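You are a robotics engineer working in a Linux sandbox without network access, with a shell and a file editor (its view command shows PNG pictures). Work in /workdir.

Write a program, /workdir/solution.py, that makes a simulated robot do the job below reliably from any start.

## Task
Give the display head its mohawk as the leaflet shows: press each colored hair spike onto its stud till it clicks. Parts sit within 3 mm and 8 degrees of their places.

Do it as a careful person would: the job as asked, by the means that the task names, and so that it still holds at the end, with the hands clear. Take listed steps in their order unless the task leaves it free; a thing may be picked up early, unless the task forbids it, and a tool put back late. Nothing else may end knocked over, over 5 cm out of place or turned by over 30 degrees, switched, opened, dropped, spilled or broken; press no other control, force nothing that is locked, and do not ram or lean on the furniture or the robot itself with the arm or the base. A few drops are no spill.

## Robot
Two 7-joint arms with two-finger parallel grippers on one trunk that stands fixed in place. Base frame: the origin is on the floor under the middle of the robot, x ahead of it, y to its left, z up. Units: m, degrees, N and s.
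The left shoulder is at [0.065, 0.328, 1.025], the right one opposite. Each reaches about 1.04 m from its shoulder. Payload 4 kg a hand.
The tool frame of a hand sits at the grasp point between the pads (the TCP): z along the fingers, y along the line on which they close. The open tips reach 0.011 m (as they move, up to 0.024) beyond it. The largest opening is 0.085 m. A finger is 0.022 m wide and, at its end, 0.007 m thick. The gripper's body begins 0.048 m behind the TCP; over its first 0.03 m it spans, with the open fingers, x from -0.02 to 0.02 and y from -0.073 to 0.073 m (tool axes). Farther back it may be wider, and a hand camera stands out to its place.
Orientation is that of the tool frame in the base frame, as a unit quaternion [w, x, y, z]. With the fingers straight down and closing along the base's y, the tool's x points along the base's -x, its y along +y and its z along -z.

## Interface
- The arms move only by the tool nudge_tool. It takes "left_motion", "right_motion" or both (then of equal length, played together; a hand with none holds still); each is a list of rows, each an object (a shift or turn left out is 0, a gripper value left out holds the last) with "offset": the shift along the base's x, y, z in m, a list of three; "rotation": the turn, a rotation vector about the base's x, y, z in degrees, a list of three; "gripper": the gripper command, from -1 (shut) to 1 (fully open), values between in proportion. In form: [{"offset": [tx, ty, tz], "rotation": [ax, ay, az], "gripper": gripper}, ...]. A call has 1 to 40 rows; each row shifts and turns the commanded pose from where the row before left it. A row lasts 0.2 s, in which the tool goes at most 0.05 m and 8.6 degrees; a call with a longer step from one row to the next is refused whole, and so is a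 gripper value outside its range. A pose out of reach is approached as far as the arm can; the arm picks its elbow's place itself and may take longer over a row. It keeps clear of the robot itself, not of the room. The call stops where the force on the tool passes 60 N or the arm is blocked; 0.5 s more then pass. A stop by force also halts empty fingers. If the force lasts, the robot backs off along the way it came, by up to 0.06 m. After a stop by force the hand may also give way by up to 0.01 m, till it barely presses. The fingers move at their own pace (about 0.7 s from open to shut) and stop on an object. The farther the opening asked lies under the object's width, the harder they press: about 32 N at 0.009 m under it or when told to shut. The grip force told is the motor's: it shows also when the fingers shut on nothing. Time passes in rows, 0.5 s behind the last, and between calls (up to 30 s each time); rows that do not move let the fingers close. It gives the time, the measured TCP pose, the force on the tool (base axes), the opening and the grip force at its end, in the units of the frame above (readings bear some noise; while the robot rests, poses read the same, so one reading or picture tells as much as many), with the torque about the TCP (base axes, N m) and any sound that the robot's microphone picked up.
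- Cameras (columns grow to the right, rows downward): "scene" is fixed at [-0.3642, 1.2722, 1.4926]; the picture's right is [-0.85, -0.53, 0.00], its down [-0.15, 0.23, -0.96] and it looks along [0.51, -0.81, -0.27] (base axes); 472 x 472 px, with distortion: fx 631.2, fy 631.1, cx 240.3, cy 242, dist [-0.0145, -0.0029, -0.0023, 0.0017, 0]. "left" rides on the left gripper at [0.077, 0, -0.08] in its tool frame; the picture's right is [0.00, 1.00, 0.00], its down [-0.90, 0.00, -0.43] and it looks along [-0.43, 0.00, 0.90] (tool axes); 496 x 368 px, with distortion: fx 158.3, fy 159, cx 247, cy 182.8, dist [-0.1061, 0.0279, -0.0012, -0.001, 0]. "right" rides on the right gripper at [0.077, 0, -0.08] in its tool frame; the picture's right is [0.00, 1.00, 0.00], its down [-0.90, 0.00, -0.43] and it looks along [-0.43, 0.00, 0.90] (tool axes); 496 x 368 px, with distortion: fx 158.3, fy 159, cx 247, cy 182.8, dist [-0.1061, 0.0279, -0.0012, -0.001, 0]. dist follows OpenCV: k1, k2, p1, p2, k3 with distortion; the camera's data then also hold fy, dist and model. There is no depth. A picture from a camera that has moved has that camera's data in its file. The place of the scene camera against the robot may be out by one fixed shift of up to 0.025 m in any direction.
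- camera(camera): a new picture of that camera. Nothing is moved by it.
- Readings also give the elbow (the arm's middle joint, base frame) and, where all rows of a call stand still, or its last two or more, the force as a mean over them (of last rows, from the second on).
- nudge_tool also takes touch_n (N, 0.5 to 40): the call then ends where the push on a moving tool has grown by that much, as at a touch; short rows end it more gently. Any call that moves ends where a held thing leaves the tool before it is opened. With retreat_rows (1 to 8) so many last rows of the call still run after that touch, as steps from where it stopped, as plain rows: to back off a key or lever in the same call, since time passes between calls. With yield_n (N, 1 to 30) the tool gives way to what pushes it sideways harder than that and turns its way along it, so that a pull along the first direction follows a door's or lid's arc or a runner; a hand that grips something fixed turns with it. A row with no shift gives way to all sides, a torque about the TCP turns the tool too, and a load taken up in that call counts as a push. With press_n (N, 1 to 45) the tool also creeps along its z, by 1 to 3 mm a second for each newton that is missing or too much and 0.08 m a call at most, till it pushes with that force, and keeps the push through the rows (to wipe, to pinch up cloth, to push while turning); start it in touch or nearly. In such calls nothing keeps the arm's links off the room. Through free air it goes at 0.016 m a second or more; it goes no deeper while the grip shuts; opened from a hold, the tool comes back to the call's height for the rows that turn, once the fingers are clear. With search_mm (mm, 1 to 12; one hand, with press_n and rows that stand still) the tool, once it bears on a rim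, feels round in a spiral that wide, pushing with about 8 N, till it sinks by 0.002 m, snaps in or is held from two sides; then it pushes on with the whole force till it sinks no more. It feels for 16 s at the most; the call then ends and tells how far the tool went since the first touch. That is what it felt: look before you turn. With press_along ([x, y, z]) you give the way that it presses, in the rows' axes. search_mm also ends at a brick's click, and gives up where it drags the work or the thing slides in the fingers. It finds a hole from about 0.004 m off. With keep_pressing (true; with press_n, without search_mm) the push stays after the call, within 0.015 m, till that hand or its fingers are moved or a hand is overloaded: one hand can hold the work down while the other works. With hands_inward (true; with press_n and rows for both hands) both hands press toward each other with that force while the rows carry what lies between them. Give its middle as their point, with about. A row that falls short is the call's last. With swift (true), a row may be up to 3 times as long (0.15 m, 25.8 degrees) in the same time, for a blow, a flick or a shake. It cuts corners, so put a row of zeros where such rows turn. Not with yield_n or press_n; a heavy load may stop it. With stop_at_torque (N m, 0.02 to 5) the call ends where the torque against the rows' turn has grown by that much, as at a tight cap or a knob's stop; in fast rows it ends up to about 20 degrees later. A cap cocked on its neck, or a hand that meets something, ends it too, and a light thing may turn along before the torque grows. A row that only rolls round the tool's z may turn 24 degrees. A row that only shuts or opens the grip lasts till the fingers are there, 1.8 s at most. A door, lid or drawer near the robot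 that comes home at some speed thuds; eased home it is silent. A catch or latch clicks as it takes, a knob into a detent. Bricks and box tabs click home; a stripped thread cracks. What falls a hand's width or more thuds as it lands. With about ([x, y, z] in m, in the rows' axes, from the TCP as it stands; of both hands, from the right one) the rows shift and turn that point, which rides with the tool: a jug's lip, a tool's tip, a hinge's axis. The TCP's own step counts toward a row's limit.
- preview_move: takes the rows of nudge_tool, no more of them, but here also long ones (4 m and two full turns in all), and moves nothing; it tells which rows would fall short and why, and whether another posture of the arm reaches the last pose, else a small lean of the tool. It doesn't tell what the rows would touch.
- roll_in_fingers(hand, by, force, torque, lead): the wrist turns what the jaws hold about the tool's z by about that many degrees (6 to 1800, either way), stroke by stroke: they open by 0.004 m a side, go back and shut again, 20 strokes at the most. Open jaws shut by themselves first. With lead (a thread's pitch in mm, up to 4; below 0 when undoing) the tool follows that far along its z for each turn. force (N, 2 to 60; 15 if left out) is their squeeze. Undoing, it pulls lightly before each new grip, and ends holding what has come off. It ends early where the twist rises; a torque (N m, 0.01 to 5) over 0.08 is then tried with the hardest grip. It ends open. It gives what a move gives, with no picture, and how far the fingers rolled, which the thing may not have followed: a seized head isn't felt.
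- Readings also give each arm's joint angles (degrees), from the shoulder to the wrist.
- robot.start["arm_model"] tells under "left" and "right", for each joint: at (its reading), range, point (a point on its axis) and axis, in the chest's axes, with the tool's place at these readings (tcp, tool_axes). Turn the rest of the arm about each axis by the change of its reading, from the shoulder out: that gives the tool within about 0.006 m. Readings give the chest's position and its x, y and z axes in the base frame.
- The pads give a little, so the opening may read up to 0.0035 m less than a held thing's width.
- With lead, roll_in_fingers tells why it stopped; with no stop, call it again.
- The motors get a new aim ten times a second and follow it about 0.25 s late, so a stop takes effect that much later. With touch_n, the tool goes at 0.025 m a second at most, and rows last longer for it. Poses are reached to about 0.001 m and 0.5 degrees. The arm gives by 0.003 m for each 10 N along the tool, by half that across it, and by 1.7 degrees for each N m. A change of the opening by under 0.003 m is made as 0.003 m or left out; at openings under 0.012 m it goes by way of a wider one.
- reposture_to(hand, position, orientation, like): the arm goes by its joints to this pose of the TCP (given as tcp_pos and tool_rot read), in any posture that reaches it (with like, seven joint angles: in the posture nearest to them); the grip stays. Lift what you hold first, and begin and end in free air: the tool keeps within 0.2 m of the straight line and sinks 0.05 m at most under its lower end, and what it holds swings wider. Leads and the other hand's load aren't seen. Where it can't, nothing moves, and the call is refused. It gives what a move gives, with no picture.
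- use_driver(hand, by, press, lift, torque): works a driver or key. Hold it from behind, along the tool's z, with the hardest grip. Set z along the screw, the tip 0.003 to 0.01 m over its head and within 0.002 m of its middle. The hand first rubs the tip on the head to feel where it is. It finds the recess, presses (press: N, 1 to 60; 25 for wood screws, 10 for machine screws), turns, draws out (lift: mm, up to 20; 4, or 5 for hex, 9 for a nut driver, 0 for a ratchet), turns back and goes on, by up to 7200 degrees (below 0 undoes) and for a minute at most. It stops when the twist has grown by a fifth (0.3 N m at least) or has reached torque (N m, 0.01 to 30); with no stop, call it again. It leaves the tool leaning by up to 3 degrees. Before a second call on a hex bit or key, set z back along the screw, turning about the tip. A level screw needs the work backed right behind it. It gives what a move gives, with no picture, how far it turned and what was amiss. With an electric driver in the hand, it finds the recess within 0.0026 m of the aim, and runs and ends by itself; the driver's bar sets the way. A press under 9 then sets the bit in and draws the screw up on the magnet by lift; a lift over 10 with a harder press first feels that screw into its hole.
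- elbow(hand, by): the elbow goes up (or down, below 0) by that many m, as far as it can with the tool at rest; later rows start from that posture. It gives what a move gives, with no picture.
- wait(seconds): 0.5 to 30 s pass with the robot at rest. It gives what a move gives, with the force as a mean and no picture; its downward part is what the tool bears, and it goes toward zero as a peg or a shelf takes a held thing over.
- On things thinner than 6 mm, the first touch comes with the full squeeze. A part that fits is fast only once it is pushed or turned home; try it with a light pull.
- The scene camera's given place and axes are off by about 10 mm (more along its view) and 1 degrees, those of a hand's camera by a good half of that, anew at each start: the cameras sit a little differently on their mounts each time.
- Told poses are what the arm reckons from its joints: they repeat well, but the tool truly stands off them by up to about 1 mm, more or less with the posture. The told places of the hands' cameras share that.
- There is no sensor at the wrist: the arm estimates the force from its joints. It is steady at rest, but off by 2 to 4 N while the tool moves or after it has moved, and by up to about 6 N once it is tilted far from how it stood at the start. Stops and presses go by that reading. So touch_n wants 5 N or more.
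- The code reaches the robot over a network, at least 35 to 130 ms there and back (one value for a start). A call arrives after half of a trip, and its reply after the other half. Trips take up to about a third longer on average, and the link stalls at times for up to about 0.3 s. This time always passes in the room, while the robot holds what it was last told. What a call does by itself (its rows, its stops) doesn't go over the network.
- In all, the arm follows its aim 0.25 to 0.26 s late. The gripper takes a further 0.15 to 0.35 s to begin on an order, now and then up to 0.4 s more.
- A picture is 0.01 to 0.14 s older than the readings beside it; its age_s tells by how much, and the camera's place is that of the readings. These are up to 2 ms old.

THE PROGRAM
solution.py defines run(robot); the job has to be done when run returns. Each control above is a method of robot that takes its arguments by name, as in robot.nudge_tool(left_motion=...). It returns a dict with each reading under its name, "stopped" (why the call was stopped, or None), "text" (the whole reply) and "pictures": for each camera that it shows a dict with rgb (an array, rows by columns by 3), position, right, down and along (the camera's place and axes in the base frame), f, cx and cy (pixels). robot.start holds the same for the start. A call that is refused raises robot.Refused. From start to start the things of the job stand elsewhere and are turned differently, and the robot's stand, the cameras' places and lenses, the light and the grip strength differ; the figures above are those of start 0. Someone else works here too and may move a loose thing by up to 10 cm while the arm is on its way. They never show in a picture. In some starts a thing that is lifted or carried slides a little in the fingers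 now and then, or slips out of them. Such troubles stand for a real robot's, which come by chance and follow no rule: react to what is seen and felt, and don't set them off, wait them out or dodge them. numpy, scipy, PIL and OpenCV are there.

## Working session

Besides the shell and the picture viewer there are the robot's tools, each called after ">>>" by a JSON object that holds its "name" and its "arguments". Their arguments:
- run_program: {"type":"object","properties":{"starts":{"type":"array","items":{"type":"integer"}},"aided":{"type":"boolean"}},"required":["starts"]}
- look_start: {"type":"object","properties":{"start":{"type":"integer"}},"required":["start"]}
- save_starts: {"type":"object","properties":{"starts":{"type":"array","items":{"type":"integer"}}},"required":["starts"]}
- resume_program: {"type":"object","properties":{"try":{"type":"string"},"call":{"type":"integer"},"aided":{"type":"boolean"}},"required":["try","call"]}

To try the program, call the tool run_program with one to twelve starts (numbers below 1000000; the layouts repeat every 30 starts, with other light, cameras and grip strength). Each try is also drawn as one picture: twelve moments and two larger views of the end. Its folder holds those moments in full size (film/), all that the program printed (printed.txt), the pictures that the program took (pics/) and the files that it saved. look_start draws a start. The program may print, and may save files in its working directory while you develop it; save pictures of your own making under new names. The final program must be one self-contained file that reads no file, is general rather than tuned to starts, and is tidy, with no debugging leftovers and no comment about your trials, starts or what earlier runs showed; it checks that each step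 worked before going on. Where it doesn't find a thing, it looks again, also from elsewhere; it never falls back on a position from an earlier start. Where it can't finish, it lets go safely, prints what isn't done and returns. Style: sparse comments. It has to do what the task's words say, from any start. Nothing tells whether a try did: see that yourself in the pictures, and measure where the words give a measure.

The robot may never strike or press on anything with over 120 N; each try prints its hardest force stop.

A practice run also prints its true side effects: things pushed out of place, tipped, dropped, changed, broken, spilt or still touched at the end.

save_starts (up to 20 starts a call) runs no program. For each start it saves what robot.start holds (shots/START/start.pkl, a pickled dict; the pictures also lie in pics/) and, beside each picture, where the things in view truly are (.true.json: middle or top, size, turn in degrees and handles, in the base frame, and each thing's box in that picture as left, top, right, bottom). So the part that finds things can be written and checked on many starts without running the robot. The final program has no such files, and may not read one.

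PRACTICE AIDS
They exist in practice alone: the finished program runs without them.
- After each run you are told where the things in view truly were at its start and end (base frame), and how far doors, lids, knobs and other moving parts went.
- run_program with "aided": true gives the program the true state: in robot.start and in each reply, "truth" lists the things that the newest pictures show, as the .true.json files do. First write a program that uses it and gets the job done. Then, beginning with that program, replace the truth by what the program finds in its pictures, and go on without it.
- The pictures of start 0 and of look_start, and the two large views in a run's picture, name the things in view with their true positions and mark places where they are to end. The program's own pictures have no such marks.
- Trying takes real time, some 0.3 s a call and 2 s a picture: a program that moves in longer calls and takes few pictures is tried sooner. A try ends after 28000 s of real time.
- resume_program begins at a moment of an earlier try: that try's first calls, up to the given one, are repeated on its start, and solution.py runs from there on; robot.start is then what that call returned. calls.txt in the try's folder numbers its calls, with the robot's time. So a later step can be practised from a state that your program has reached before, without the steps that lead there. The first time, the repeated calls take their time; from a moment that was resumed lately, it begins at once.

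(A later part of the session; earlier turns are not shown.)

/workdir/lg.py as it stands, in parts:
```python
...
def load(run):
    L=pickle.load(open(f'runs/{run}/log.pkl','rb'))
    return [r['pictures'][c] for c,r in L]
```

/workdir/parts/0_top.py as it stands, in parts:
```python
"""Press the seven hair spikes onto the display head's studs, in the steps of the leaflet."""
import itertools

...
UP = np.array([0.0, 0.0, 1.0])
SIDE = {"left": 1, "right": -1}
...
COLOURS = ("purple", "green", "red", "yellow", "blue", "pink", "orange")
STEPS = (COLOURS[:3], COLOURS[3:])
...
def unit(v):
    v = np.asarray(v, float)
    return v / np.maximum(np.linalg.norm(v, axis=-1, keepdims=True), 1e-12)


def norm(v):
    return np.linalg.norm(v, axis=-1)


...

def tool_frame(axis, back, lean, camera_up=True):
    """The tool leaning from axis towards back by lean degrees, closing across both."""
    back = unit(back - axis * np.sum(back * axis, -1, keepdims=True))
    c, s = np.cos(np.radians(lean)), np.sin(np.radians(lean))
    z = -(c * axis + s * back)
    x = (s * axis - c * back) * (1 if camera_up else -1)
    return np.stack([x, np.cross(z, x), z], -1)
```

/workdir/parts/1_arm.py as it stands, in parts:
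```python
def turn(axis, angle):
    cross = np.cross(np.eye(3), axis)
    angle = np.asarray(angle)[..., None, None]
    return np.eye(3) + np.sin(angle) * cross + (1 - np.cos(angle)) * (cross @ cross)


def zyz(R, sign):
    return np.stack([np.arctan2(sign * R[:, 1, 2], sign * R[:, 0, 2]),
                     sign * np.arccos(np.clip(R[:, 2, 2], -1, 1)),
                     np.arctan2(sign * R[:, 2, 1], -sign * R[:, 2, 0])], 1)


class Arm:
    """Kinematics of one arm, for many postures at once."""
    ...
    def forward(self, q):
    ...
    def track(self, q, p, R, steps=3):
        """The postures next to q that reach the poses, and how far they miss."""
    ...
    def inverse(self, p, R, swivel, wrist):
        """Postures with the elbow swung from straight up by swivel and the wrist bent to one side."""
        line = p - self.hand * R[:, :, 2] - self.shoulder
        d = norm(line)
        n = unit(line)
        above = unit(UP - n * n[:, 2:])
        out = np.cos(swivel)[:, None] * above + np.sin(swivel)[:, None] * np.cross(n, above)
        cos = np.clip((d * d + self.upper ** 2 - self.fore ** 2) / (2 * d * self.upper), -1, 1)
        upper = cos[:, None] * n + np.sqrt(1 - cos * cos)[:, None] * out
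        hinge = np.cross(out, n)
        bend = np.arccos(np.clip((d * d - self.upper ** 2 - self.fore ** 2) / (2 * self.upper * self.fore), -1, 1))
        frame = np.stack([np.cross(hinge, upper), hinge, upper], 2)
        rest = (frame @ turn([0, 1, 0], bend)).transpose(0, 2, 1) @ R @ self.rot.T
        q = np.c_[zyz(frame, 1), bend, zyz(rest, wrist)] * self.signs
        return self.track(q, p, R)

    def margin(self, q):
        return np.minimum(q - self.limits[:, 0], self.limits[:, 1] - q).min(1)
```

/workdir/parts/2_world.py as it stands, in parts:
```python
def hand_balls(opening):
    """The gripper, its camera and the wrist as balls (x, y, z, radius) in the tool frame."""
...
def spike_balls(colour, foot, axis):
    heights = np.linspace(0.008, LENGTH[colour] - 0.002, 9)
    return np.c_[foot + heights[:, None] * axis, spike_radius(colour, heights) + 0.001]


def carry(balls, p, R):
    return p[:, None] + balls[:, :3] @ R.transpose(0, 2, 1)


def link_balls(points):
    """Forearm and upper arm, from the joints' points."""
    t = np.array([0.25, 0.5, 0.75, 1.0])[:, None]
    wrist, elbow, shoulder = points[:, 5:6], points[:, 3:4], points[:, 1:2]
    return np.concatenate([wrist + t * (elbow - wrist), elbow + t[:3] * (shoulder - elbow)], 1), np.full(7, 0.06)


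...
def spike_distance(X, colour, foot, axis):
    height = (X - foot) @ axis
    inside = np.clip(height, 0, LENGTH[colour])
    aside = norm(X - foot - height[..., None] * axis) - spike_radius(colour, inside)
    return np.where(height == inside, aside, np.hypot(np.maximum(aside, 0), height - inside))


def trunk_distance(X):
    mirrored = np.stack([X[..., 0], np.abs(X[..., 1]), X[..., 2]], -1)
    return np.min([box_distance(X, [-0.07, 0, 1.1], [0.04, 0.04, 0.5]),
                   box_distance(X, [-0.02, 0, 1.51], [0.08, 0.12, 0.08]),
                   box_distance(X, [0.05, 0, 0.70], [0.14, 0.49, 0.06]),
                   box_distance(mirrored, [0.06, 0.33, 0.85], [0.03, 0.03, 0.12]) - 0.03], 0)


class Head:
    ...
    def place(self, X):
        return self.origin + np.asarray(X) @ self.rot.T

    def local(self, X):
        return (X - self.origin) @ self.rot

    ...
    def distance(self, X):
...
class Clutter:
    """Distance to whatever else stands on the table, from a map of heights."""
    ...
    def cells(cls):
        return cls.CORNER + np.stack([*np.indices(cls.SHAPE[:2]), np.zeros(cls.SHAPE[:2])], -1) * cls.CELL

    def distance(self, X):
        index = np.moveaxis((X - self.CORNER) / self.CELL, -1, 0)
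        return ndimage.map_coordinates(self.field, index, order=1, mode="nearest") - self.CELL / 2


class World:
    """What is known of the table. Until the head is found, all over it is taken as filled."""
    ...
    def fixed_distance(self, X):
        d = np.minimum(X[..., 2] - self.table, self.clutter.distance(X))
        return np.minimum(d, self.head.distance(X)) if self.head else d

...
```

```bash
cd /workdir && cat runs/010_start12/solution.py | sed -n '/^def run/,$p'; cat runs/010_start12/printed.txt | cut -c1-420 | tail -30; cat runs/007_start12/solution.py | sed -n '/^def run/,$p'; cat runs/007_start12/printed.txt | cut -c1-300 | head -30; cat runs/007_start12/calls.txt | head -20 | cut -c1-200
```

```text
def run(robot):
    b=Bot(robot); st=robot.start
    c=np.array([0.653,-0.022,0.74])
    H=Rot.from_euler('z',1,degrees=True)
    W=lambda x,y,z:c+H.apply([x,y,z])
    R0=grasp(UP,[-0.6,-0.8,0],50,True); z=R0.apply([0,0,1.])
    foot=R0.inv().apply(-UP*0.032+z*0.010)
    a=np.radians(16); ax=H.apply([0,np.sin(a),np.cos(a)]); seat=W(0,0,0.1225)+0.1*ax
    R=grasp(ax,H.apply([-1,0,0]),50,True); z=R.apply([0,0,1.])
    g=seat-R.apply(foot)
    X=H.apply([1,0,0]);B=np.array([X,np.cross(ax,X),ax])
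    def say(tag):
        print(tag,'pos',B@(b.pose('right')[0]-g)*1000,'F',B@b.st['right_ft_force'],b.st['right_grip_width'],b.st['stopped'],b.extra())
    def go(*d): b.rows('right',[dict(offset=(np.array(x)@B/1000).tolist()) for x in d]+[{},{}])
    say('start')
    for o in [(0,0),(1.5,0),(-1.5,0),(0,1.5),(0,-1.5),(2.5,0),(-2.5,0),(0,2.5),(0,-2.5),(3.5,0),(-3.5,0),(0,3.5),(0,-3.5)]:
        go((*o,0)); say(f'{o} above')
        go(*[(0,0,-2)]*4); say('    mid')
        go(*[(0,0,-2)]*4); say('    down')
        go(*[(0,0,4)]*4,(-o[0],-o[1],0))
    go((4,0,0)); say('above')
    b.rows('right',[{}]*3,press_n=10,press_along=(-ax).tolist(),search_mm=6); say('search'); print(b.st['time'])
    b.rows('right',[{}]*3); say('rest')
    b.snap('right')
    b.save()
    mid pos [-0.56 -0.8   6.05] F [2.97 2.64 5.13] 0.0228 None []
    down pos [-0.58 -0.25  0.48] F [0.86 1.35 8.29] 0.0228 None []
(2.5, 0) above pos [ 2.27 -0.22 10.37] F [0.11 0.4  0.43] 0.0223 None []
    mid pos [ 1.05 -0.39  6.69] F [-1.69 -1.37  6.68] 0.0228 None []
    down pos [ 0.63  0.18 -0.02] F [-1.65  0.42  9.17] 0.0223 None []
(-2.5, 0) above pos [-2.54 -0.89 10.81] F [1.71 0.27 1.85] 0.0223 None []
    mid pos [-3.16 -1.24  8.11] F [ 0.82 -1.26  8.69] 0.0223 None []
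    down pos [-3.56 -1.4   7.96] F [-1.54 -1.7  19.07] 0.0223 None []
(0, 2.5) above pos [-0.51  0.99 10.31] F [ 0.9  -0.08  0.6 ] 0.0223 None []
    mid pos [0.54 0.07 1.83] F [4.03 1.43 1.66] 0.0223 None []
    down pos [0.33 0.45 0.16] F [ 4.62 -1.02  8.34] 0.0223 None []
(0, -2.5) above pos [-0.2  -4.48 10.51] F [ 1.4  -0.33  0.32] 0.0223 None []
    mid pos [-0.71 -4.17  8.  ] F [ 0.72 -1.41  8.13] 0.0223 None []
    down pos [-1.01 -4.33  7.85] F [-1.64 -2.24 19.54] 0.0223 None []
(3.5, 0) above pos [ 3.03 -2.41  9.96] F [0.71 0.07 1.16] 0.0223 None []
    mid pos [ 3.32 -2.62  7.4 ] F [ 0.22 -1.47  8.73] 0.0223 None []
    down pos [ 3.01 -2.78  7.25] F [-0.46 -3.1  19.19] 0.0223 None []
(-3.5, 0) above pos [-4.47 -2.78 10.27] F [2.52 0.91 0.68] 0.0223 None []
    mid pos [-3.98 -2.59  8.14] F [-0.96 -0.12  9.54] 0.0223 None []
    down pos [-4.38 -2.84  7.96] F [-2.91 -0.2  19.4 ] 0.0223 None []
(0, 3.5) above pos [-0.62  0.59  9.88] F [ 1.18 -1.08  0.42] 0.0223 None []
    mid pos [0.24 0.06 2.24] F [4.85 1.94 2.74] 0.0223 None []
    down pos [ 0.13  0.22 -0.11] F [ 1.94 -0.3  10.  ] 0.0223 None []
(0, -3.5) above pos [-0.74 -6.49  9.93] F [1.71 0.41 1.37] 0.0223 None []
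    mid pos [ 0.04 -7.23  7.74] F [2.05 0.04 9.17] 0.0223 None []
    down pos [-0.26 -7.3   7.62] F [-0.75 -2.04 18.04] 0.0223 None []
above pos [ 3.31 -3.7   9.38] F [0.61 0.7  0.41] 0.0223 None []
search pos [1.63 0.28 0.32] F [ 1.91 -0.25  2.22] 0.0223 stopped in row 3 (right hand): it sank and bears again, or is held from two sides; the commanded pose is now the measured one ['the right tool went since the first touch: [-0.0017, 0.0022, -0.0081]', 'stopped in row 3 (right hand): it sank and bears again, or is held from two sides; the commanded pose is now the measured one']
136.6
rest pos [1.63 0.28 0.32] F [ 1.61 -0.15  2.24] 0.0223 None []
def run(robot):
    b=Bot(robot); A={h:Arm(robot.start,h) for h in ('left','right')}
    T={t['name']:t for t in robot.start['truth']}
    h=T['display head']; c=np.array(h['centre']); c[2]=0.74
    H=Rot.from_euler('z',h['yaw']+90,degrees=True)
    W=lambda x,y,z:c+H.apply([x,y,z])
    up=UP
    repost(b,A['left'],'left',np.array([0.42,0.3,1.12]),DOWN)
    s=np.array(T['red hair spike']['centre']); s[2]=0.74; s+=[0,-0.0005,0]
    R=grasp(up,[-0.6,-0.8,0],50,True)
    repost(b,A['right'],'right',np.array([0.5,-0.25,1.05]),Rot.from_euler('z',-70,degrees=True)*DOWN)
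    repost(b,A['right'],'right',s+[0,0,0.2],R)
    b.move('right',s+[0,0,0.12],R,grip=gcmd(0.045)); b.snap('right')
    for i in range(2): b.rows('right',[{}]); b.say('right',s+[0,0,0.12],R,'zero')
    for d in (2,-2,2,-2,0.5,0.5,-0.5,-0.5): b.rows('right',[dict(offset=[d/1000,0,0])]); b.say('right',s+[0,0,0.12],R,f'd{d}')
    hh=0.032; z=R.apply([0,0,1.])
    g=s+up*hh-z*0.010
    b.move('right',g,R,step=0.02,tail=2); b.snap('right')
    b.rows('right',[dict(gripper=-1)]); b.say('right',g,R,'shut'); b.snap('right')
    p0,R0=b.pose('right'); foot=R0.inv().apply(s-p0); axis=R0.inv().apply(up)
    b.move('right',g+[0,0,0.28],R); b.snap('right')
    a=np.radians(16); ax=H.apply([0,np.sin(a),np.cos(a)]); seat=W(0,0,0.1225)+0.1*ax
    R=grasp(ax,H.apply([-1,0,0]),50,True); z=R.apply([0,0,1.])
    g=seat-R.apply(foot)
    repost(b,A['left'],'left',W(-0.06,0.16,0.31),grasp(up,[-0.5,1,0],45,False)); 
    repost(b,A['right'],'right',g+ax*0.05,R); b.snap('right');b.snap('left')
    b.move('right',g+ax*0.012,R,tail=2); b.snap('right');b.snap('left')
    for d in (10,8,6,4,2,0,-2,-4,-6):
        b.rows('right',[dict(offset=(-ax*0.002).tolist()),{},{}]);b.say('right',g+ax*d/1000,R,tag=str(d))
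        print('    F along',np.dot(b.st['right_ft_force'],ax),'h',np.dot(b.pose('right')[0]-g,ax)*1000)
        if d in(4,0,-6): b.snap('left')
    b.snap('right')
    b.rows('right',[dict(offset=(ax*0.004).tolist()),{},{}]);b.say('right',g,R,'back')
    b.rows('right',[dict(gripper=gcmd(0.03))]); b.say('right',g,R,'open'); b.snap('right')
    b.move('right',g-z*0.08,R); b.snap('right');b.snap('left')
    b.save()
  want [-51.1  21.7 -80.6  84.4  21.4  91.7 151.9] -0.42955181559304084
repost left t 2.8 err [0.4 0.1 0.2] [-0.23  0.23 -0.23] F [1.9, -0.5, 1.6] w 0.0852 0.1 None [-50.9, 21.7, -80.1, 84.3, 21.2, 91.8, 152.4] []
  want [10.2 19.3  0.  82.1 -0.  78.6 99.9] -0.6293451824956585
repost right t 5.8 err [ 0.2 -0.3 -0.4] [-0.03  0.16 -0.05] F [-0.5, -0.1, -0.5] w 0.0852 0.0 None [8.7, 19.5, -2.1, 82.0, 0.7, 78.7, 99.2] []
  want [-14.9  24.2   0.1 125.  -83.2  45.7 138.3] -0.3489156934477746
repost right t 10.8 err [-0.5  0.  -0.1] [ 0.08 -0.23  0.05] F [0.7, 0.6, -0.5] w 0.0852 0.2 None [-15.5, 24.2, -0.7, 125.2, -83.6, 45.5, 138.9] []
 right t 12.2 err [ 0.1 -0.4  0.2] [-0.25  0.18 -0.23] F [1.3, 1.1, 2.1] w 0.0451 0.0 None [-15.6, 36.4, -1.1, 128.2, -98.8, 44.8, 160.0] []
zero right t 13.1 err [ 0.2 -0.5  0.4] [-0.23  0.13 -0.3 ] F [1.4, 1.2, 2.1] w 0.0451 0.0 None [-15.6, 36.4, -1.1, 128.2, -98.7, 44.8, 160.0] []
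zero right t 13.9 err [ 0.2 -0.4  0.3] [-0.23  0.13 -0.3 ] F [1.4, 1.1, 2.1] w 0.0451 0.1 None [-15.6, 36.4, -1.1, 128.2, -98.7, 44.8, 160.0] []
d2 right t 14.7 err [2.3 0.6 0.5] [-0.23  0.13 -0.3 ] F [1.5, 1.0, 0.1] w 0.0451 0.0 None [-15.4, 36.5, -1.2, 127.8, -98.7, 44.7, 159.6] []
d-2 right t 15.5 err [1.  0.3 0.3] [-0.23  0.13 -0.3 ] F [1.8, -0.2, 1.4] w 0.0451 0.0 None [-15.4, 36.4, -1.1, 128.1, -98.9, 44.7, 160.0] []
d2 right t 16.2 err [2.3 0.5 0.4] [-0.23  0.13 -0.3 ] F [1.9, 1.4, 1.4] w 0.0451 0.1 None [-15.4, 36.4, -1.2, 127.9, -98.7, 44.7, 159.7] []
d-2 right t 17.1 err [0.7 0.3 0.5] [-0.23  0.13 -0.3 ] F [1.4, 0.9, 0.7] w 0.0451 0.1 None [-15.4, 36.4, -1.1, 128.1, -98.9, 44.7, 160.0] []
d0.5 right t 17.9 err [0.8 0.3 0.6] [-0.23  0.13 -0.3 ] F [1.4, 1.0, 0.5] w 0.0451 0.0 None [-15.4, 36.4, -1.1, 128.1, -98.8, 44.7, 159.9] []
d0.5 right t 18.6 err [ 2.1 -0.3  0.6] [-0.23  0.13 -0.3 ] F [0.6, 0.2, 0.9] w 0.0451 0.0 None [-15.5, 36.4, -1.1, 127.9, -98.6, 44.8, 159.7] []
d-0.5 right t 19.4 err [1.1 0.4 0.4] [-0.25  0.18 -0.23] F [0.6, 0.2, 0.9] w 0.0451 0.0 None [-15.4, 36.4, -1.1, 128.1, -98.9, 44.8, 160.0] []
d-0.5 right t 20.2 err [1.1 0.4 0.6] [-0.23  0.13 -0.3 ] F [0.5, 0.2, 0.9] w 0.0451 0.0 None [-15.4, 36.4, -1.1, 128.1, -98.8, 44.7, 159.9] []
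 right t 22.1 err [-0.4  -0.17 -0.73] [ 0.05 -0.06  0.28] F [1.1, 1.0, 1.1] w 0.0451 0.1 None [-8.9, 51.0, 10.0, 128.5, -108.8, 57.0, 175.6] []
shut right t 23.6 err [-0.3  -0.17 -0.43] [ 0.05 -0.06  0.28] F [1.2, 1.0, 1.3] w 0.0223 28.5 None [-8.9, 51.0, 9.9, 128.5, -108.8, 57.0, 175.6] []
 right t 26.0 err [-0.6  -0.27  1.27] [ 0.1  -0.15  0.25] F [1.4, 0.6, 0.5] w 0.0223 28.9 None [-5.0, 10.0, 13.2, 115.4, -64.4, 56.4, 110.2] []
  want [ -0.4  21.6   0.   96.3 127.1 -52.7  94. ] -0.011931904072432609
repost left t 34.8 err [0.58 0.07 0.5 ] [-0.01  0.18  0.36] F [0.4, -1.0, 2.0] w 0.0852 0.1 None [-1.9, 21.6, -2.1, 96.1, 128.1, -52.1, 92.9] []
  want [  49.8   36.5    0.    77.8 -120.7  -53.7  106.5] -0.27274307200602255
Traceback (most recent call last):
  File "solution.py", line 139, in run
    repost(b,A['right'],'right',g+ax*0.05,R); b.snap('right');b.snap('left')
1 2.8 s reposture_to
2 5.8 s reposture_to
3 10.8 s reposture_to
4 12.2 s nudge_tool
5 12.3 s camera
6 13.1 s nudge_tool
7 13.9 s nudge_tool
8 14.7 s nudge_tool
9 15.5 s nudge_tool
10 16.2 s nudge_tool
11 17.1 s nudge_tool
12 17.9 s nudge_tool
13 18.6 s nudge_tool
14 19.4 s nudge_tool
15 20.2 s nudge_tool
16 22.1 s nudge_tool
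17 22.2 s camera
18 23.6 s nudge_tool
19 23.7 s camera
20 26.0 s nudge_tool
```

```bash
cd /workdir && python - <<'E'
import re
s=open('parts/0_top.py').read()
s=s[:s.index('def tool_frame')]+'''def tool_frame(axis, back, lean):
    """The tool leaning from axis towards back by lean degrees, closing across both, camera on top."""
    back = unit(back - axis * np.sum(back * axis, -1, keepdims=True))
    c, s = np.cos(np.radians(lean))[..., None], np.sin(np.radians(lean))[..., None]
    x, z = s * axis - c * back, -c * axis - s * back
    return np.stack([x, np.cross(z, x), z], -1)


def grip_pose(grasp, foot, axis, back):
    """A grasp is the tool's lean, the height at which it crosses the spike, and the TCP's way to there."""
    lean, height, ahead = np.transpose(grasp)
    R = tool_frame(axis, back, lean)
    return foot + height[..., None] * axis - ahead[..., None] * R[..., 2], R


def held_pose(grasp):
    """Foot and axis of a spike in the tool frame."""
    lean, height, ahead = np.transpose(grasp)
    axis = np.stack([np.sin(np.radians(lean)), 0 * lean, -np.cos(np.radians(lean))], -1)
    return ahead[..., None] * UP - height[..., None] * axis, axis
'''
open('parts/0_top.py','w').write(s)
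s=open('parts/1_arm.py').read()
s=s.replace("q = np.c_[zyz(frame, 1), bend, zyz(rest, wrist)] * self.signs","shoulder = np.where(upper[:, 0] > -0.5 * np.abs(upper[:, 1]), 1, -1)\n        q = np.c_[zyz(frame, shoulder), bend, zyz(rest, wrist)] * self.signs")
s=s.replace('''    def margin(self, q):
        return np.minimum(q - self.limits[:, 0], self.limits[:, 1] - q).min(1)
''','''    def postures(self, p, R):
        """Many postures for each pose: which pose, the joint angles and how awkward they are."""
        stretch = norm(p - self.hand * R[:, :, 2] - self.shoulder) / (self.upper + self.fore)
        which, swivel, wrist = (a.ravel() for a in np.meshgrid(
            np.flatnonzero((stretch > 0.3) & (stretch < 1)), np.radians(np.arange(-75, 76, 25)), [1, -1]))
        q, miss = self.inverse(p[which], R[which], swivel, wrist)
        cost = 0.2 * swivel ** 2 + self.strain(q)
        good = (miss < 1e-3) & np.isfinite(cost)
        return which[good], q[good], cost[good]

    def margin(self, q):
        return np.minimum(q - self.limits[:, 0], self.limits[:, 1] - q).min(1)

    def strain(self, q):
        straight = np.exp(-np.abs(q[:, 3]) / 0.3) * 2 + np.exp(-np.abs(q[:, 5]) / 0.25) * 0.5
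        return straight + dislike(self.margin(q) - 0.06, 0.15)
''')
s=s.replace('''def zyz(''','''def dislike(gap, scale):
    return np.where(gap > 0, np.exp(-np.abs(gap) / scale), np.inf)


def zyz(''',1)
open('parts/1_arm.py','w').write(s)
E
cat > parts/3_plan.py <<'E'


GRASPS = np.array([(lean, height, 0.012) for lean in (45, 55, 65) for height in (0.030, 0.038, 0.046)])
FINGERTIP_GRASPS = np.array([(lean, height, 0.020) for lean in (62, 72) for height in (0.030, 0.038)])
PICK_OPENING, RELEASE_OPENING = 0.044, 0.028
HOVER, GAP, STANDOFF, SPRING = 0.11, 0.015, 0.07, 0.035

Way = collections.namedtuple("Way", "hand grasp back q")


class Ways:
    """Every grasp, side and posture in which a hand can visit a spike's place on the table or its seat."""

    def __init__(self, planner, hand, colour, grasps, place=None):
        world, arm = planner.world, planner.arms[hand]
        self.hand, self.grasps = hand, grasps
        foot, axis = place or world.head.seat(colour)
        first = UP if abs(axis[2]) < 0.5 else world.head.rot[:, 0]
        backs = turn(axis, np.radians(np.arange(0, 360, 10))) @ first
        grasp, back = np.indices((len(grasps), len(backs))).reshape(2, -1)
        p, R = grip_pose(grasps[grasp], foot, axis, backs[back])
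        if place:
            path = np.array([p + part * HOVER * UP for part in (1, 0.7, 0.45, 0.2, 0)])
            stops, opening, self.scale = path[::2], PICK_OPENING, 0.008
        else:
            path = np.array([p + lift * axis - away * R[:, :, 2] for lift, away in (
                (GAP, STANDOFF), (GAP, 0.015), (GAP, 0), (0, 0.015), (0, 0), (-SPRING, 0))])
            path, stops, opening, self.scale = path[:-1], path[[0, 2, 5]], RELEASE_OPENING, 0.003
        balls = hand_balls(opening)
        radius = np.tile(balls[:, 3] + np.where(balls[:, 2] < -0.03, 0.008, 0), len(path))
        X = np.concatenate([carry(balls, stop, R) for stop in path], 1)
        room = dislike((world.fixed_distance(X) - radius).min(1), self.scale)
        free = np.flatnonzero(np.isfinite(room))
        others = [other for other in COLOURS if other != colour]
        self.loose_gaps, self.seat_gaps = (
            {other: (spike_distance(X[free], other, *poses[other]) - radius).min(1) for other in others if other in poses}
            for poses in (world.loose, {other: world.head.seat(other) for other in others}))
        self.pose, self.q, cost = arm.postures(stops[0][free], R[free])
        which, q = free[self.pose], self.q
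        for stop in stops:
            last, (q, miss) = q, arm.track(q, stop[which], R[which])
            cost += 0.5 * arm.strain(q) + 0.3 * norm(q - last) ** 2 + np.where(miss < 2e-3, 0, np.inf)
            cost += 0.5 * dislike(planner.link_gap(hand, q) - 0.015, 0.02)
        self.grasp, self.back = grasp[which], backs[back[which]]
        self.base = cost + room[which]

    def cost(self, placed):
        gaps = [gap for other, gap in self.seat_gaps.items() if other in placed]
        gaps += [gap for other, gap in self.loose_gaps.items() if other not in placed]
        return self.base + sum(2 * dislike(gap[self.pose], self.scale) for gap in gaps)

    def least(self, placed):
        least = np.full(len(self.grasps), np.inf)
        np.minimum.at(least, self.grasp, self.cost(placed))
        return least

    def way(self, i):
        return Way(self.hand, self.grasps[self.grasp[i]], self.back[i], self.q[i])


class Planner:
    def __init__(self, start, world):
        self.world = world
        self.arms = {hand: Arm(start, hand) for hand in SIDE}
        self.parked = {}
        self.random = np.random.default_rng(0)
        for hand, side in SIDE.items():
            _, q, cost = self.arms[hand].postures(np.array([[0.40, 0.56 * side, 1.12]]), tool_frame(UP, [-1, 0, 0], 0)[None])
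            self.parked[hand] = q[cost.argmin()]

    def arm_balls(self, hand, q):
        p, R, points, _ = self.arms[hand].forward(q[None])
        balls = hand_balls(0.085)
        balls = balls[balls[:, 3] > 0.012]
        links, radius = link_balls(points)
        return np.r_[carry(balls, p, R)[0], links[0], points[0, 1:2]], np.r_[balls[:, 3] + 0.02, radius, 0.07]

    def link_gap(self, hand, q):
        X, radius = link_balls(self.arms[hand].forward(q)[2])
        return (np.minimum(self.world.distance(X), trunk_distance(X)) - radius).min(1)

    def gap(self, hand, q, balls, other):
        """The least distance of arm, hand and load to the things, the trunk and the other arm."""
        p, R, points, _ = self.arms[hand].forward(q)
        links, link_radius = link_balls(points)
        X, radius = np.concatenate([carry(balls, p, R), links], 1), np.r_[balls[:, 3], link_radius]
        gap = np.minimum(self.world.distance(X), trunk_distance(X) - 0.02) - radius
        big = radius > 0.012
        centres, sizes = self.arm_balls(OTHER[hand], other)
        to_other = norm(X[:, big, None] - centres) - radius[big, None] - sizes - 0.02
        to_shoulder = norm(X[:, :len(balls)] - self.arms[hand].shoulder) - balls[:, 3] - 0.09
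        return np.min([gap.min(1), to_other.min((1, 2)), to_shoulder.min(1)], 0)

    def route(self, hand, start, goal, balls, other):
        """Postures, a short hop apart, that lead clear of everything from start to goal."""
        arm = self.arms[hand]
        ends = np.array([start, goal])
        need = min(0.02, self.gap(hand, ends, balls, other).min() - 0.004)
        line = arm.forward(ends)[0]
        for spread in (0.1, 0.3, 0.5, 0.8):
            t = self.random.uniform(size=(400, 1))
            wild = spread * self.random.uniform(size=(400, 1))
            q = start + t * (goal - start) + wild * self.random.normal(size=(400, 7))
            p = line[0] + t * (line[1] - line[0]) + 0.15 * wild * self.random.normal(size=(400, 3))
            p[:, 2] += self.random.uniform(0, 0.12 + 0.3 * spread, 400)
            q[100:] = arm.track(q, p, arm.forward(q)[1], 5)[0][100:]
            q = np.r_[ends, q[arm.margin(q) > 0.05]]
            gap = self.gap(hand, q, balls, other)
            q, gap = q[gap > need], gap[gap > need]
            p = arm.forward(q)[0]
            hop = np.abs(q[:, None] - q).max(2)
            toll = 1 + np.exp(-gap / 0.02)
            cost = (0.15 + norm(q[:, None] - q) + 8 * norm(p[:, None] - p)) * (toll[:, None] + toll) * (hop < 0.9)
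            checked = set()
            for _ in range(40):
                before = csgraph.dijkstra(cost, indices=1, return_predecessors=True)[1]
                if before[0] < 0:
                    break
                path = [0]
                while path[-1] != 1:
                    path.append(before[path[-1]])
                fresh = set(zip(path, path[1:])) - checked
                if not fresh:
                    return q[path[1:]]
                for i, j in fresh:
                    checked.add((i, j))
                    between = np.linspace(q[i], q[j], 4 + int(hop[i, j] / 0.04 + norm(p[i] - p[j]) / 0.012))
                    if self.gap(hand, between, balls, other).min() < need:
                        cost[i, j] = cost[j, i] = 0
        return None

    def grasps(self, colour):
        return GRASPS if self.world.loose[colour][1][2] > 0.9 else FINGERTIP_GRASPS

    def best_pair(self, picks, drops, now):
        """The cheapest way to take a spike together with a way to put it, by one hand and grasp."""
        best = np.inf, None, None
        for pick, drop in zip(picks, drops):
            take = pick.cost(self.world.placed) + grasp_cost(pick.grasps)[pick.grasp] + 0.03 * norm(pick.q - now[pick.hand])
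            put = drop.cost(self.world.placed)
            i, j = np.flatnonzero(np.isfinite(take)), np.flatnonzero(np.isfinite(put))
            i, j = i[take[i].argsort()[:600]], j[put[j].argsort()[:600]]
            cost = take[i, None] + put[j] + 0.15 * norm(pick.q[i, None] - drop.q[j])
            cost[pick.grasp[i, None] != drop.grasp[j]] = np.inf
            if cost.size and cost.min() < best[0]:
                a, b = np.unravel_index(cost.argmin(), cost.shape)
                best = cost.min(), pick.way(i[a]), drop.way(j[b])
        return best

    def choices(self, colour, place):
        grasps = GRASPS if place[1][2] > 0.9 else FINGERTIP_GRASPS
        return [[Ways(self, hand, colour, grasps, at) for hand in SIDE] for at in (place, None)]

    def next_move(self, todo, now):
        """Which spike of this step to take next, and how, so that the others can still follow."""
        world = self.world
        choices = {colour: self.choices(colour, world.loose[colour]) for colour in todo}

        @functools.cache
        def price(colour, placed):
            direct = min((pick.least(placed) + seat.least(placed) + grasp_cost(pick.grasps)).min()
                         for pick, seat in zip(*choices[colour]))
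            take, put = (min(ways.least(placed).min() for ways in both) for both in choices[colour])
            return min(direct, take + put + 10, 100)

        def total(order):
            return sum(price(colour, frozenset(world.placed.union(order[:i]))) for i, colour in enumerate(order))

        order = min(itertools.permutations(todo), key=total)
        print('   order', order, [round(float(price(c, frozenset(world.placed.union(order[:i])))), 2) for i, c in enumerate(order)])  # DEV
        return order[0], *self.best_pair(*choices[order[0]], now)[1:]


def grasp_cost(grasps):
    return ((grasps[:, 0] - 45) / 25) ** 2 * 0.5 + (grasps[:, 1] - 0.03) * 30
E
sed -i 's/^import itertools/import collections\nimport functools\nimport itertools/; s/^SIDE = .*/&\nOTHER = {"left": "right", "right": "left"}/' parts/0_top.py
cat > simplan.py <<'E'
import sys,pickle,json,glob,time
exec(''.join(open(f).read() for f in sorted(glob.glob('parts/[0-3]_*.py'))))
np.set_printoptions(precision=2,suppress=True,linewidth=200)
def scene(s):
    T={}
    for k in (s,s+30,s+60):
        for f in glob.glob(f'shots/{k}/pics/*.true.json'):
            for t in json.load(open(f))['things']: T[t['name']]=t
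    st=pickle.load(open(f'shots/{s}/start.pkl','rb'))
    w=World();h=T['display head'];w.head=Head([*h['centre'][:2],0.74,np.radians(h['yaw']+90)])
    for c in COLOURS:
        w.loose[c]=(np.r_[T[c+' hair spike']['centre'][:2],0.74],UP) if c+' hair spike' in T else (w.head.place([0.05,-0.2,0]),UP)
    L=w.head.local(Clutter.cells())
    H=np.clip((L[...,0]-0.17)*1.4,0,0.27)*(L[...,0]<0.4)
    H=np.maximum(H,0.2*((L[...,1]>0.40)&(L[...,1]<0.56)&(abs(L[...,0])<0.16)))
    w.clutter=Clutter(H)
    return st,w
if __name__=='__main__':
  for s in map(int,sys.argv[1:]):
    st,w=scene(s);P=Planner(st,w);now=dict(P.parked);print('start',s,w.head.pose,{h:np.degrees(q).round() for h,q in now.items()})
    for step in STEPS:
        while todo:=[c for c in step if c not in w.placed]:
            t0=time.time();c,pick,seat=P.next_move(todo,now);t1=time.time()
            if pick is None: print('  ',c,'NO DIRECT WAY');w.placed.add(c);del w.loose[c];continue
            h=pick.hand;o=P.parked[OTHER[h]]
            r1=P.route(h,P.parked[h],pick.q,hand_balls(PICK_OPENING),o)
            del w.loose[c]
            r2=P.route(h,pick.q,seat.q,np.r_[hand_balls(0.023),spike_balls(c,*held_pose(pick.grasp))],o)
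            az=lambda b:round(np.degrees(np.arctan2(*(-b@w.head.rot)[1::-1])))
            ax=w.head.seat(c)[1];az2=round(np.degrees(np.arctan2(seat.back@np.cross(ax,-w.head.rot[:,0]),-seat.back@w.head.rot[:,0])))
            print('  ',c,h,pick.grasp*[1,1000,1000],az(pick.back),az2,np.degrees(pick.q).round(),np.degrees(seat.q).round(),r1 is not None and len(r1),r2 is not None and len(r2),round(t1-t0,1),round(time.time()-t1,1))
            w.placed.add(c)
E
python simplan.py 12 0
```

```text
start 12 [ 0.65 -0.02  0.74  0.02] {'left': array([-34.,  13.,   0.,  78.,  -0.,  89.,  34.]), 'right': array([-34.,  13.,   0.,  78.,  -0.,  89.,  34.])}
   order ('purple', 'green', 'red') [1.52, 1.66, 1.12]
   purple right [55. 30. 12.] 80 50 [-12.  54.   0.  76. -60.  70. 127.] [47. 38. -0. 64. 27. 58.  8.] 2 3 1.8 0.1
   order ('green', 'red') [1.66, 1.12]
   green left [45. 46. 12.] 10 30 [ -8.  39. -41. 113. -74. -45.  61.] [  -1.   27.  -53.   92. -120.  -52.   64.] 3 2 1.2 0.3
   order ('red',) [1.12]
   red right [45. 30. 12.] 90 70 [-15.  41.   0.  97. -48.  66. 136.] [ 19.  31.  -0.  67. -23.  61.  62.] 2 2 0.7 0.1
   order ('yellow', 'blue', 'pink', 'orange') [2.15, 1.15, 1.26, 2.92]
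   yellow left [55. 46. 12.] -40 20 [  3.  37.  -0. 116.  55. -36. -27.] [  58.   38.    0.   73.   59.   70. -101.] 3 4 2.1 0.9
   order ('blue', 'pink', 'orange') [1.15, 1.26, 2.92]
   blue right [45. 30. 12.] -10 80 [  58.   39.    0.  101. -110.  -44.   58.] [ -7.  41.   0.  77. -64.  77. 112.] 4 4 1.7 0.3
   order ('pink', 'orange') [1.26, 2.92]
   pink right [45. 30. 12.] 80 70 [ -7.  43.   0.  94. -56.  58. 126.] [-15.  47.   0.  90. -79.  81. 125.] 2 1 1.0 0.2
   order ('orange',) [2.92]
   orange left [65. 46. 12.] 0 -10 [ 18.  45.  -0. 113. -24. -44.  10.] [  66.   53.    0.   66. -107.  -71.  119.] 3 3 0.4 1.2
start 0 [0.64 0.12 0.74 0.24] {'left': array([-34.,  13.,   0.,  78.,  -0.,  89.,  34.]), 'right': array([-34.,  13.,   0.,  78.,  -0.,  89.,  34.])}
   order ('purple', 'green', 'red') [1.93, 2.16, 1.37]
   purple right [55. 30. 12.] 70 40 [ -1.  58.   0.  68. -63.  67. 119.] [59. 45. -0. 56. 36. 58. -1.] 2 3 1.8 0.1
   order ('green', 'red') [2.16, 1.37]
   green left [45. 46. 12.] -50 50 [-17.  26.   0. 127.  84. -35. -40.] [  27.   20.    0.   84.   25.   61. -109.] 3 3 1.2 0.3
   order ('red',) [1.37]
   red right [55. 30. 12.] 70 70 [ -5.  47.   0.  94. -67.  63. 135.] [ 24.  39.  -0.  61. -37.  60.  76.] 2 2 0.7 0.2
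   order ('yellow', 'blue', 'pink', 'orange') [2.02, 1.53, 1.59, 2.74]
   yellow left [45. 46. 12.] -60 20 [-14.  36.   0. 105. -74.  40. 120.] [  46.   30.    0.   77. -133.  -72.   85.] 2 3 1.9 0.4
   order ('blue', 'pink', 'orange') [1.53, 1.59, 2.74]
   blue right [45. 30. 12.] 0 70 [ 65.  48.  -0.  81.  64.  38. -99.] [  7.  45.   0.  69. 115. -71. -79.] 4 4 1.4 0.3
   order ('pink', 'orange') [1.59, 2.74]
   pink right [45. 30. 12.] 60 70 [  9.  50.  -0.  77. -59.  49. 104.] [ -1.  55.   0.  71. -78.  82. 115.] 2 1 0.9 0.1
   order ('orange',) [2.74]
   orange left [55. 46. 12.] 10 -10 [  9.  38.  -0. 113. -54. -34.  29.] [  58.   53.    0.   58. -119.  -83.  126.] 3 4 0.4 1.1
```

```bash
cd /workdir && export OMP_NUM_THREADS=1 OPENBLAS_NUM_THREADS=1; (python simplan.py $(seq 1 11) 13 14 15 > tmp/p1.txt &  python simplan.py $(seq 16 29) > tmp/p2.txt; wait); cat tmp/p1.txt tmp/p2.txt | grep -E "start|NO DIRECT|False|order \('[a-z]+', '[a-z]+', '[a-z]+', '|order \('(purple|green|red)', '[a-z]+', '[a-z]+'\)" | cut -c1-150 | sed 's/{.*//'
```

```text
start 1 [ 0.64 -0.16  0.74 -0.19] 
   order ('green', 'red', 'purple') [1.24, 1.0, 2.75]
   order ('orange', 'pink', 'blue', 'yellow') [1.48, 1.09, 1.54, 3.97]
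start 2 [0.66 0.12 0.74 0.24] 
   order ('red', 'green', 'purple') [1.24, 1.71, 4.54]
   order ('blue', 'orange', 'yellow', 'pink') [0.97, 1.94, 3.62, 2.81]
start 3 [0.66 0.09 0.74 0.21] 
   order ('purple', 'green', 'red') [2.45, 2.65, 1.42]
   order ('orange', 'pink', 'blue', 'yellow') [2.53, 1.32, 1.6, 4.21]
start 4 [ 0.65 -0.07  0.74 -0.07] 
   order ('green', 'red', 'purple') [1.07, 1.11, 2.55]
   order ('orange', 'pink', 'blue', 'yellow') [1.52, 1.19, 1.34, 3.54]
start 5 [ 0.65 -0.19  0.74 -0.23] 
   order ('green', 'red', 'purple') [1.28, 1.38, 2.56]
   order ('yellow', 'blue', 'pink', 'orange') [2.03, 1.09, 1.27, 2.31]
start 6 [ 0.64 -0.15  0.74 -0.16] 
   order ('purple', 'green', 'red') [1.5, 1.2, 0.98]
   order ('yellow', 'blue', 'pink', 'orange') [2.59, 1.19, 1.26, 1.96]
start 7 [0.67 0.11 0.74 0.23] 
   order ('green', 'red', 'purple') [2.33, 1.74, 3.12]
   order ('orange', 'pink', 'blue', 'yellow') [1.56, 1.29, 1.35, 3.26]
start 8 [0.67 0.1  0.74 0.21] 
   order ('purple', 'green', 'red') [2.34, 1.36, 1.52]
   order ('yellow', 'orange', 'blue', 'pink') [2.02, 1.38, 1.81, 2.86]
start 9 [0.66 0.08 0.74 0.17] 
   order ('red', 'green', 'purple') [1.83, 2.38, 2.88]
   order ('pink', 'blue', 'orange', 'yellow') [0.98, 1.36, 3.92, 3.62]
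start 10 [0.65 0.09 0.74 0.23] 
   order ('purple', 'green', 'red') [2.07, 1.72, 1.37]
   order ('yellow', 'blue', 'pink', 'orange') [3.26, 1.37, 1.52, 2.26]
start 11 [ 0.63 -0.21  0.74 -0.24] 
   order ('purple', 'green', 'red') [1.06, 1.65, 0.94]
   order ('yellow', 'blue', 'pink', 'orange') [2.19, 1.05, 1.31, 2.5]
start 13 [0.66 0.08 0.74 0.19] 
   order ('red', 'green', 'purple') [1.03, 1.55, 3.33]
   order ('orange', 'pink', 'blue', 'yellow') [1.84, 1.58, 1.53, 3.55]
   blue left [45. 38. 12.] -50 -60 [ 19.  39.  40. 111. -96.  54. 123.] [ 50.  28.  47.  81. -41.  55.  58.] 2 False 1.0 1.7
start 14 [ 0.65 -0.05  0.74  0.02] 
   order ('purple', 'green', 'red') [2.52, 1.89, 1.12]
   order ('orange', 'pink', 'blue', 'yellow') [2.49, 1.27, 1.37, 3.62]
start 15 [ 0.64 -0.2   0.74 -0.23] 
   order ('purple', 'green', 'red') [1.21, 1.34, 0.96]
   order ('blue', 'pink', 'orange', 'yellow') [1.04, 1.27, 3.13, 3.89]
start 16 [ 0.65 -0.02  0.74  0.03] 
   order ('green', 'red', 'purple') [1.04, 1.23, 2.64]
   order ('yellow', 'blue', 'pink', 'orange') [2.64, 1.87, 1.27, 2.14]
start 17 [ 0.64 -0.11  0.74 -0.09] 
   order ('purple', 'green', 'red') [1.23, 1.32, 1.18]
   order ('orange', 'pink', 'blue', 'yellow') [1.34, 1.18, 1.45, 3.61]
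start 18 [ 0.66 -0.04  0.74  0.03] 
   order ('purple', 'green', 'red') [2.52, 2.07, 1.15]
   order ('yellow', 'blue', 'pink', 'orange') [2.18, 1.27, 1.29, 2.0]
start 19 [ 0.66 -0.15  0.74 -0.17] 
   order ('purple', 'green', 'red') [1.14, 1.32, 1.35]
   order ('yellow', 'blue', 'pink', 'orange') [2.69, 1.08, 1.28, 4.89]
start 20 [ 0.65 -0.18  0.74 -0.19] 
   order ('green', 'red', 'purple') [1.31, 1.52, 2.35]
   order ('orange', 'pink', 'blue', 'yellow') [1.89, 1.13, 2.29, 3.98]
   blue left [45. 38. 12.] -50 -60 [ 15.  52.  -0.  70. -57.  37.  86.] [ 38.  44.  -0.  44. -12.  63.  39.] 2 False 1.0 1.5
start 21 [ 0.64 -0.08  0.74 -0.05] 
   order ('purple', 'green', 'red') [1.35, 2.54, 1.01]
   order ('yellow', 'blue', 'pink', 'orange') [2.19, 1.16, 1.28, 1.99]
start 22 [ 0.66 -0.01  0.74  0.05] 
   order ('purple', 'green', 'red') [1.24, 1.45, 1.3]
   order ('orange', 'yellow', 'blue', 'pink') [2.04, 2.04, 1.22, 2.9]
start 23 [0.66 0.09 0.74 0.17] 
   order ('purple', 'green', 'red') [1.9, 1.67, 1.57]
   order ('orange', 'pink', 'blue', 'yellow') [1.64, 1.35, 1.39, 3.28]
start 24 [0.65 0.05 0.74 0.14] 
   order ('red', 'green', 'purple') [1.35, 1.56, 2.75]
   order ('orange', 'pink', 'blue', 'yellow') [1.83, 1.39, 1.23, 4.06]
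   yellow left [65. 46. 12.] -40 10 [ -2.  41.   0. 128.  37. -56.  -7.] [  57.   32.    0.   96. -102.  -63.   58.] 3 False 0.5 2.2
start 25 [ 0.65 -0.15  0.74 -0.17] 
   order ('green', 'red', 'purple') [1.05, 1.01, 2.41]
   order ('yellow', 'blue', 'pink', 'orange') [3.02, 1.38, 1.22, 2.71]
start 26 [ 0.64 -0.14  0.74 -0.17] 
   order ('purple', 'green', 'red') [1.35, 1.49, 0.97]
   order ('orange', 'pink', 'blue', 'yellow') [1.61, 1.19, 1.49, 100.0]
   yellow NO DIRECT WAY
start 27 [ 0.65 -0.11  0.74 -0.12] 
   order ('green', 'red', 'purple') [1.03, 1.15, 3.11]
   order ('blue', 'yellow', 'pink', 'orange') [1.17, 3.63, 1.23, 2.25]
start 28 [ 0.66 -0.15  0.74 -0.14] 
   order ('purple', 'red', 'green') [100.0, 1.23, 100.0]
   purple NO DIRECT WAY
   green NO DIRECT WAY
   order ('yellow', 'blue', 'pink', 'orange') [1.31, 1.42, 1.3, 2.1]
start 29 [0.66 0.1  0.74 0.19] 
   order ('purple', 'green', 'red') [1.96, 1.76, 1.45]
   order ('orange', 'pink', 'blue', 'yellow') [1.86, 1.38, 1.24, 3.62]
```

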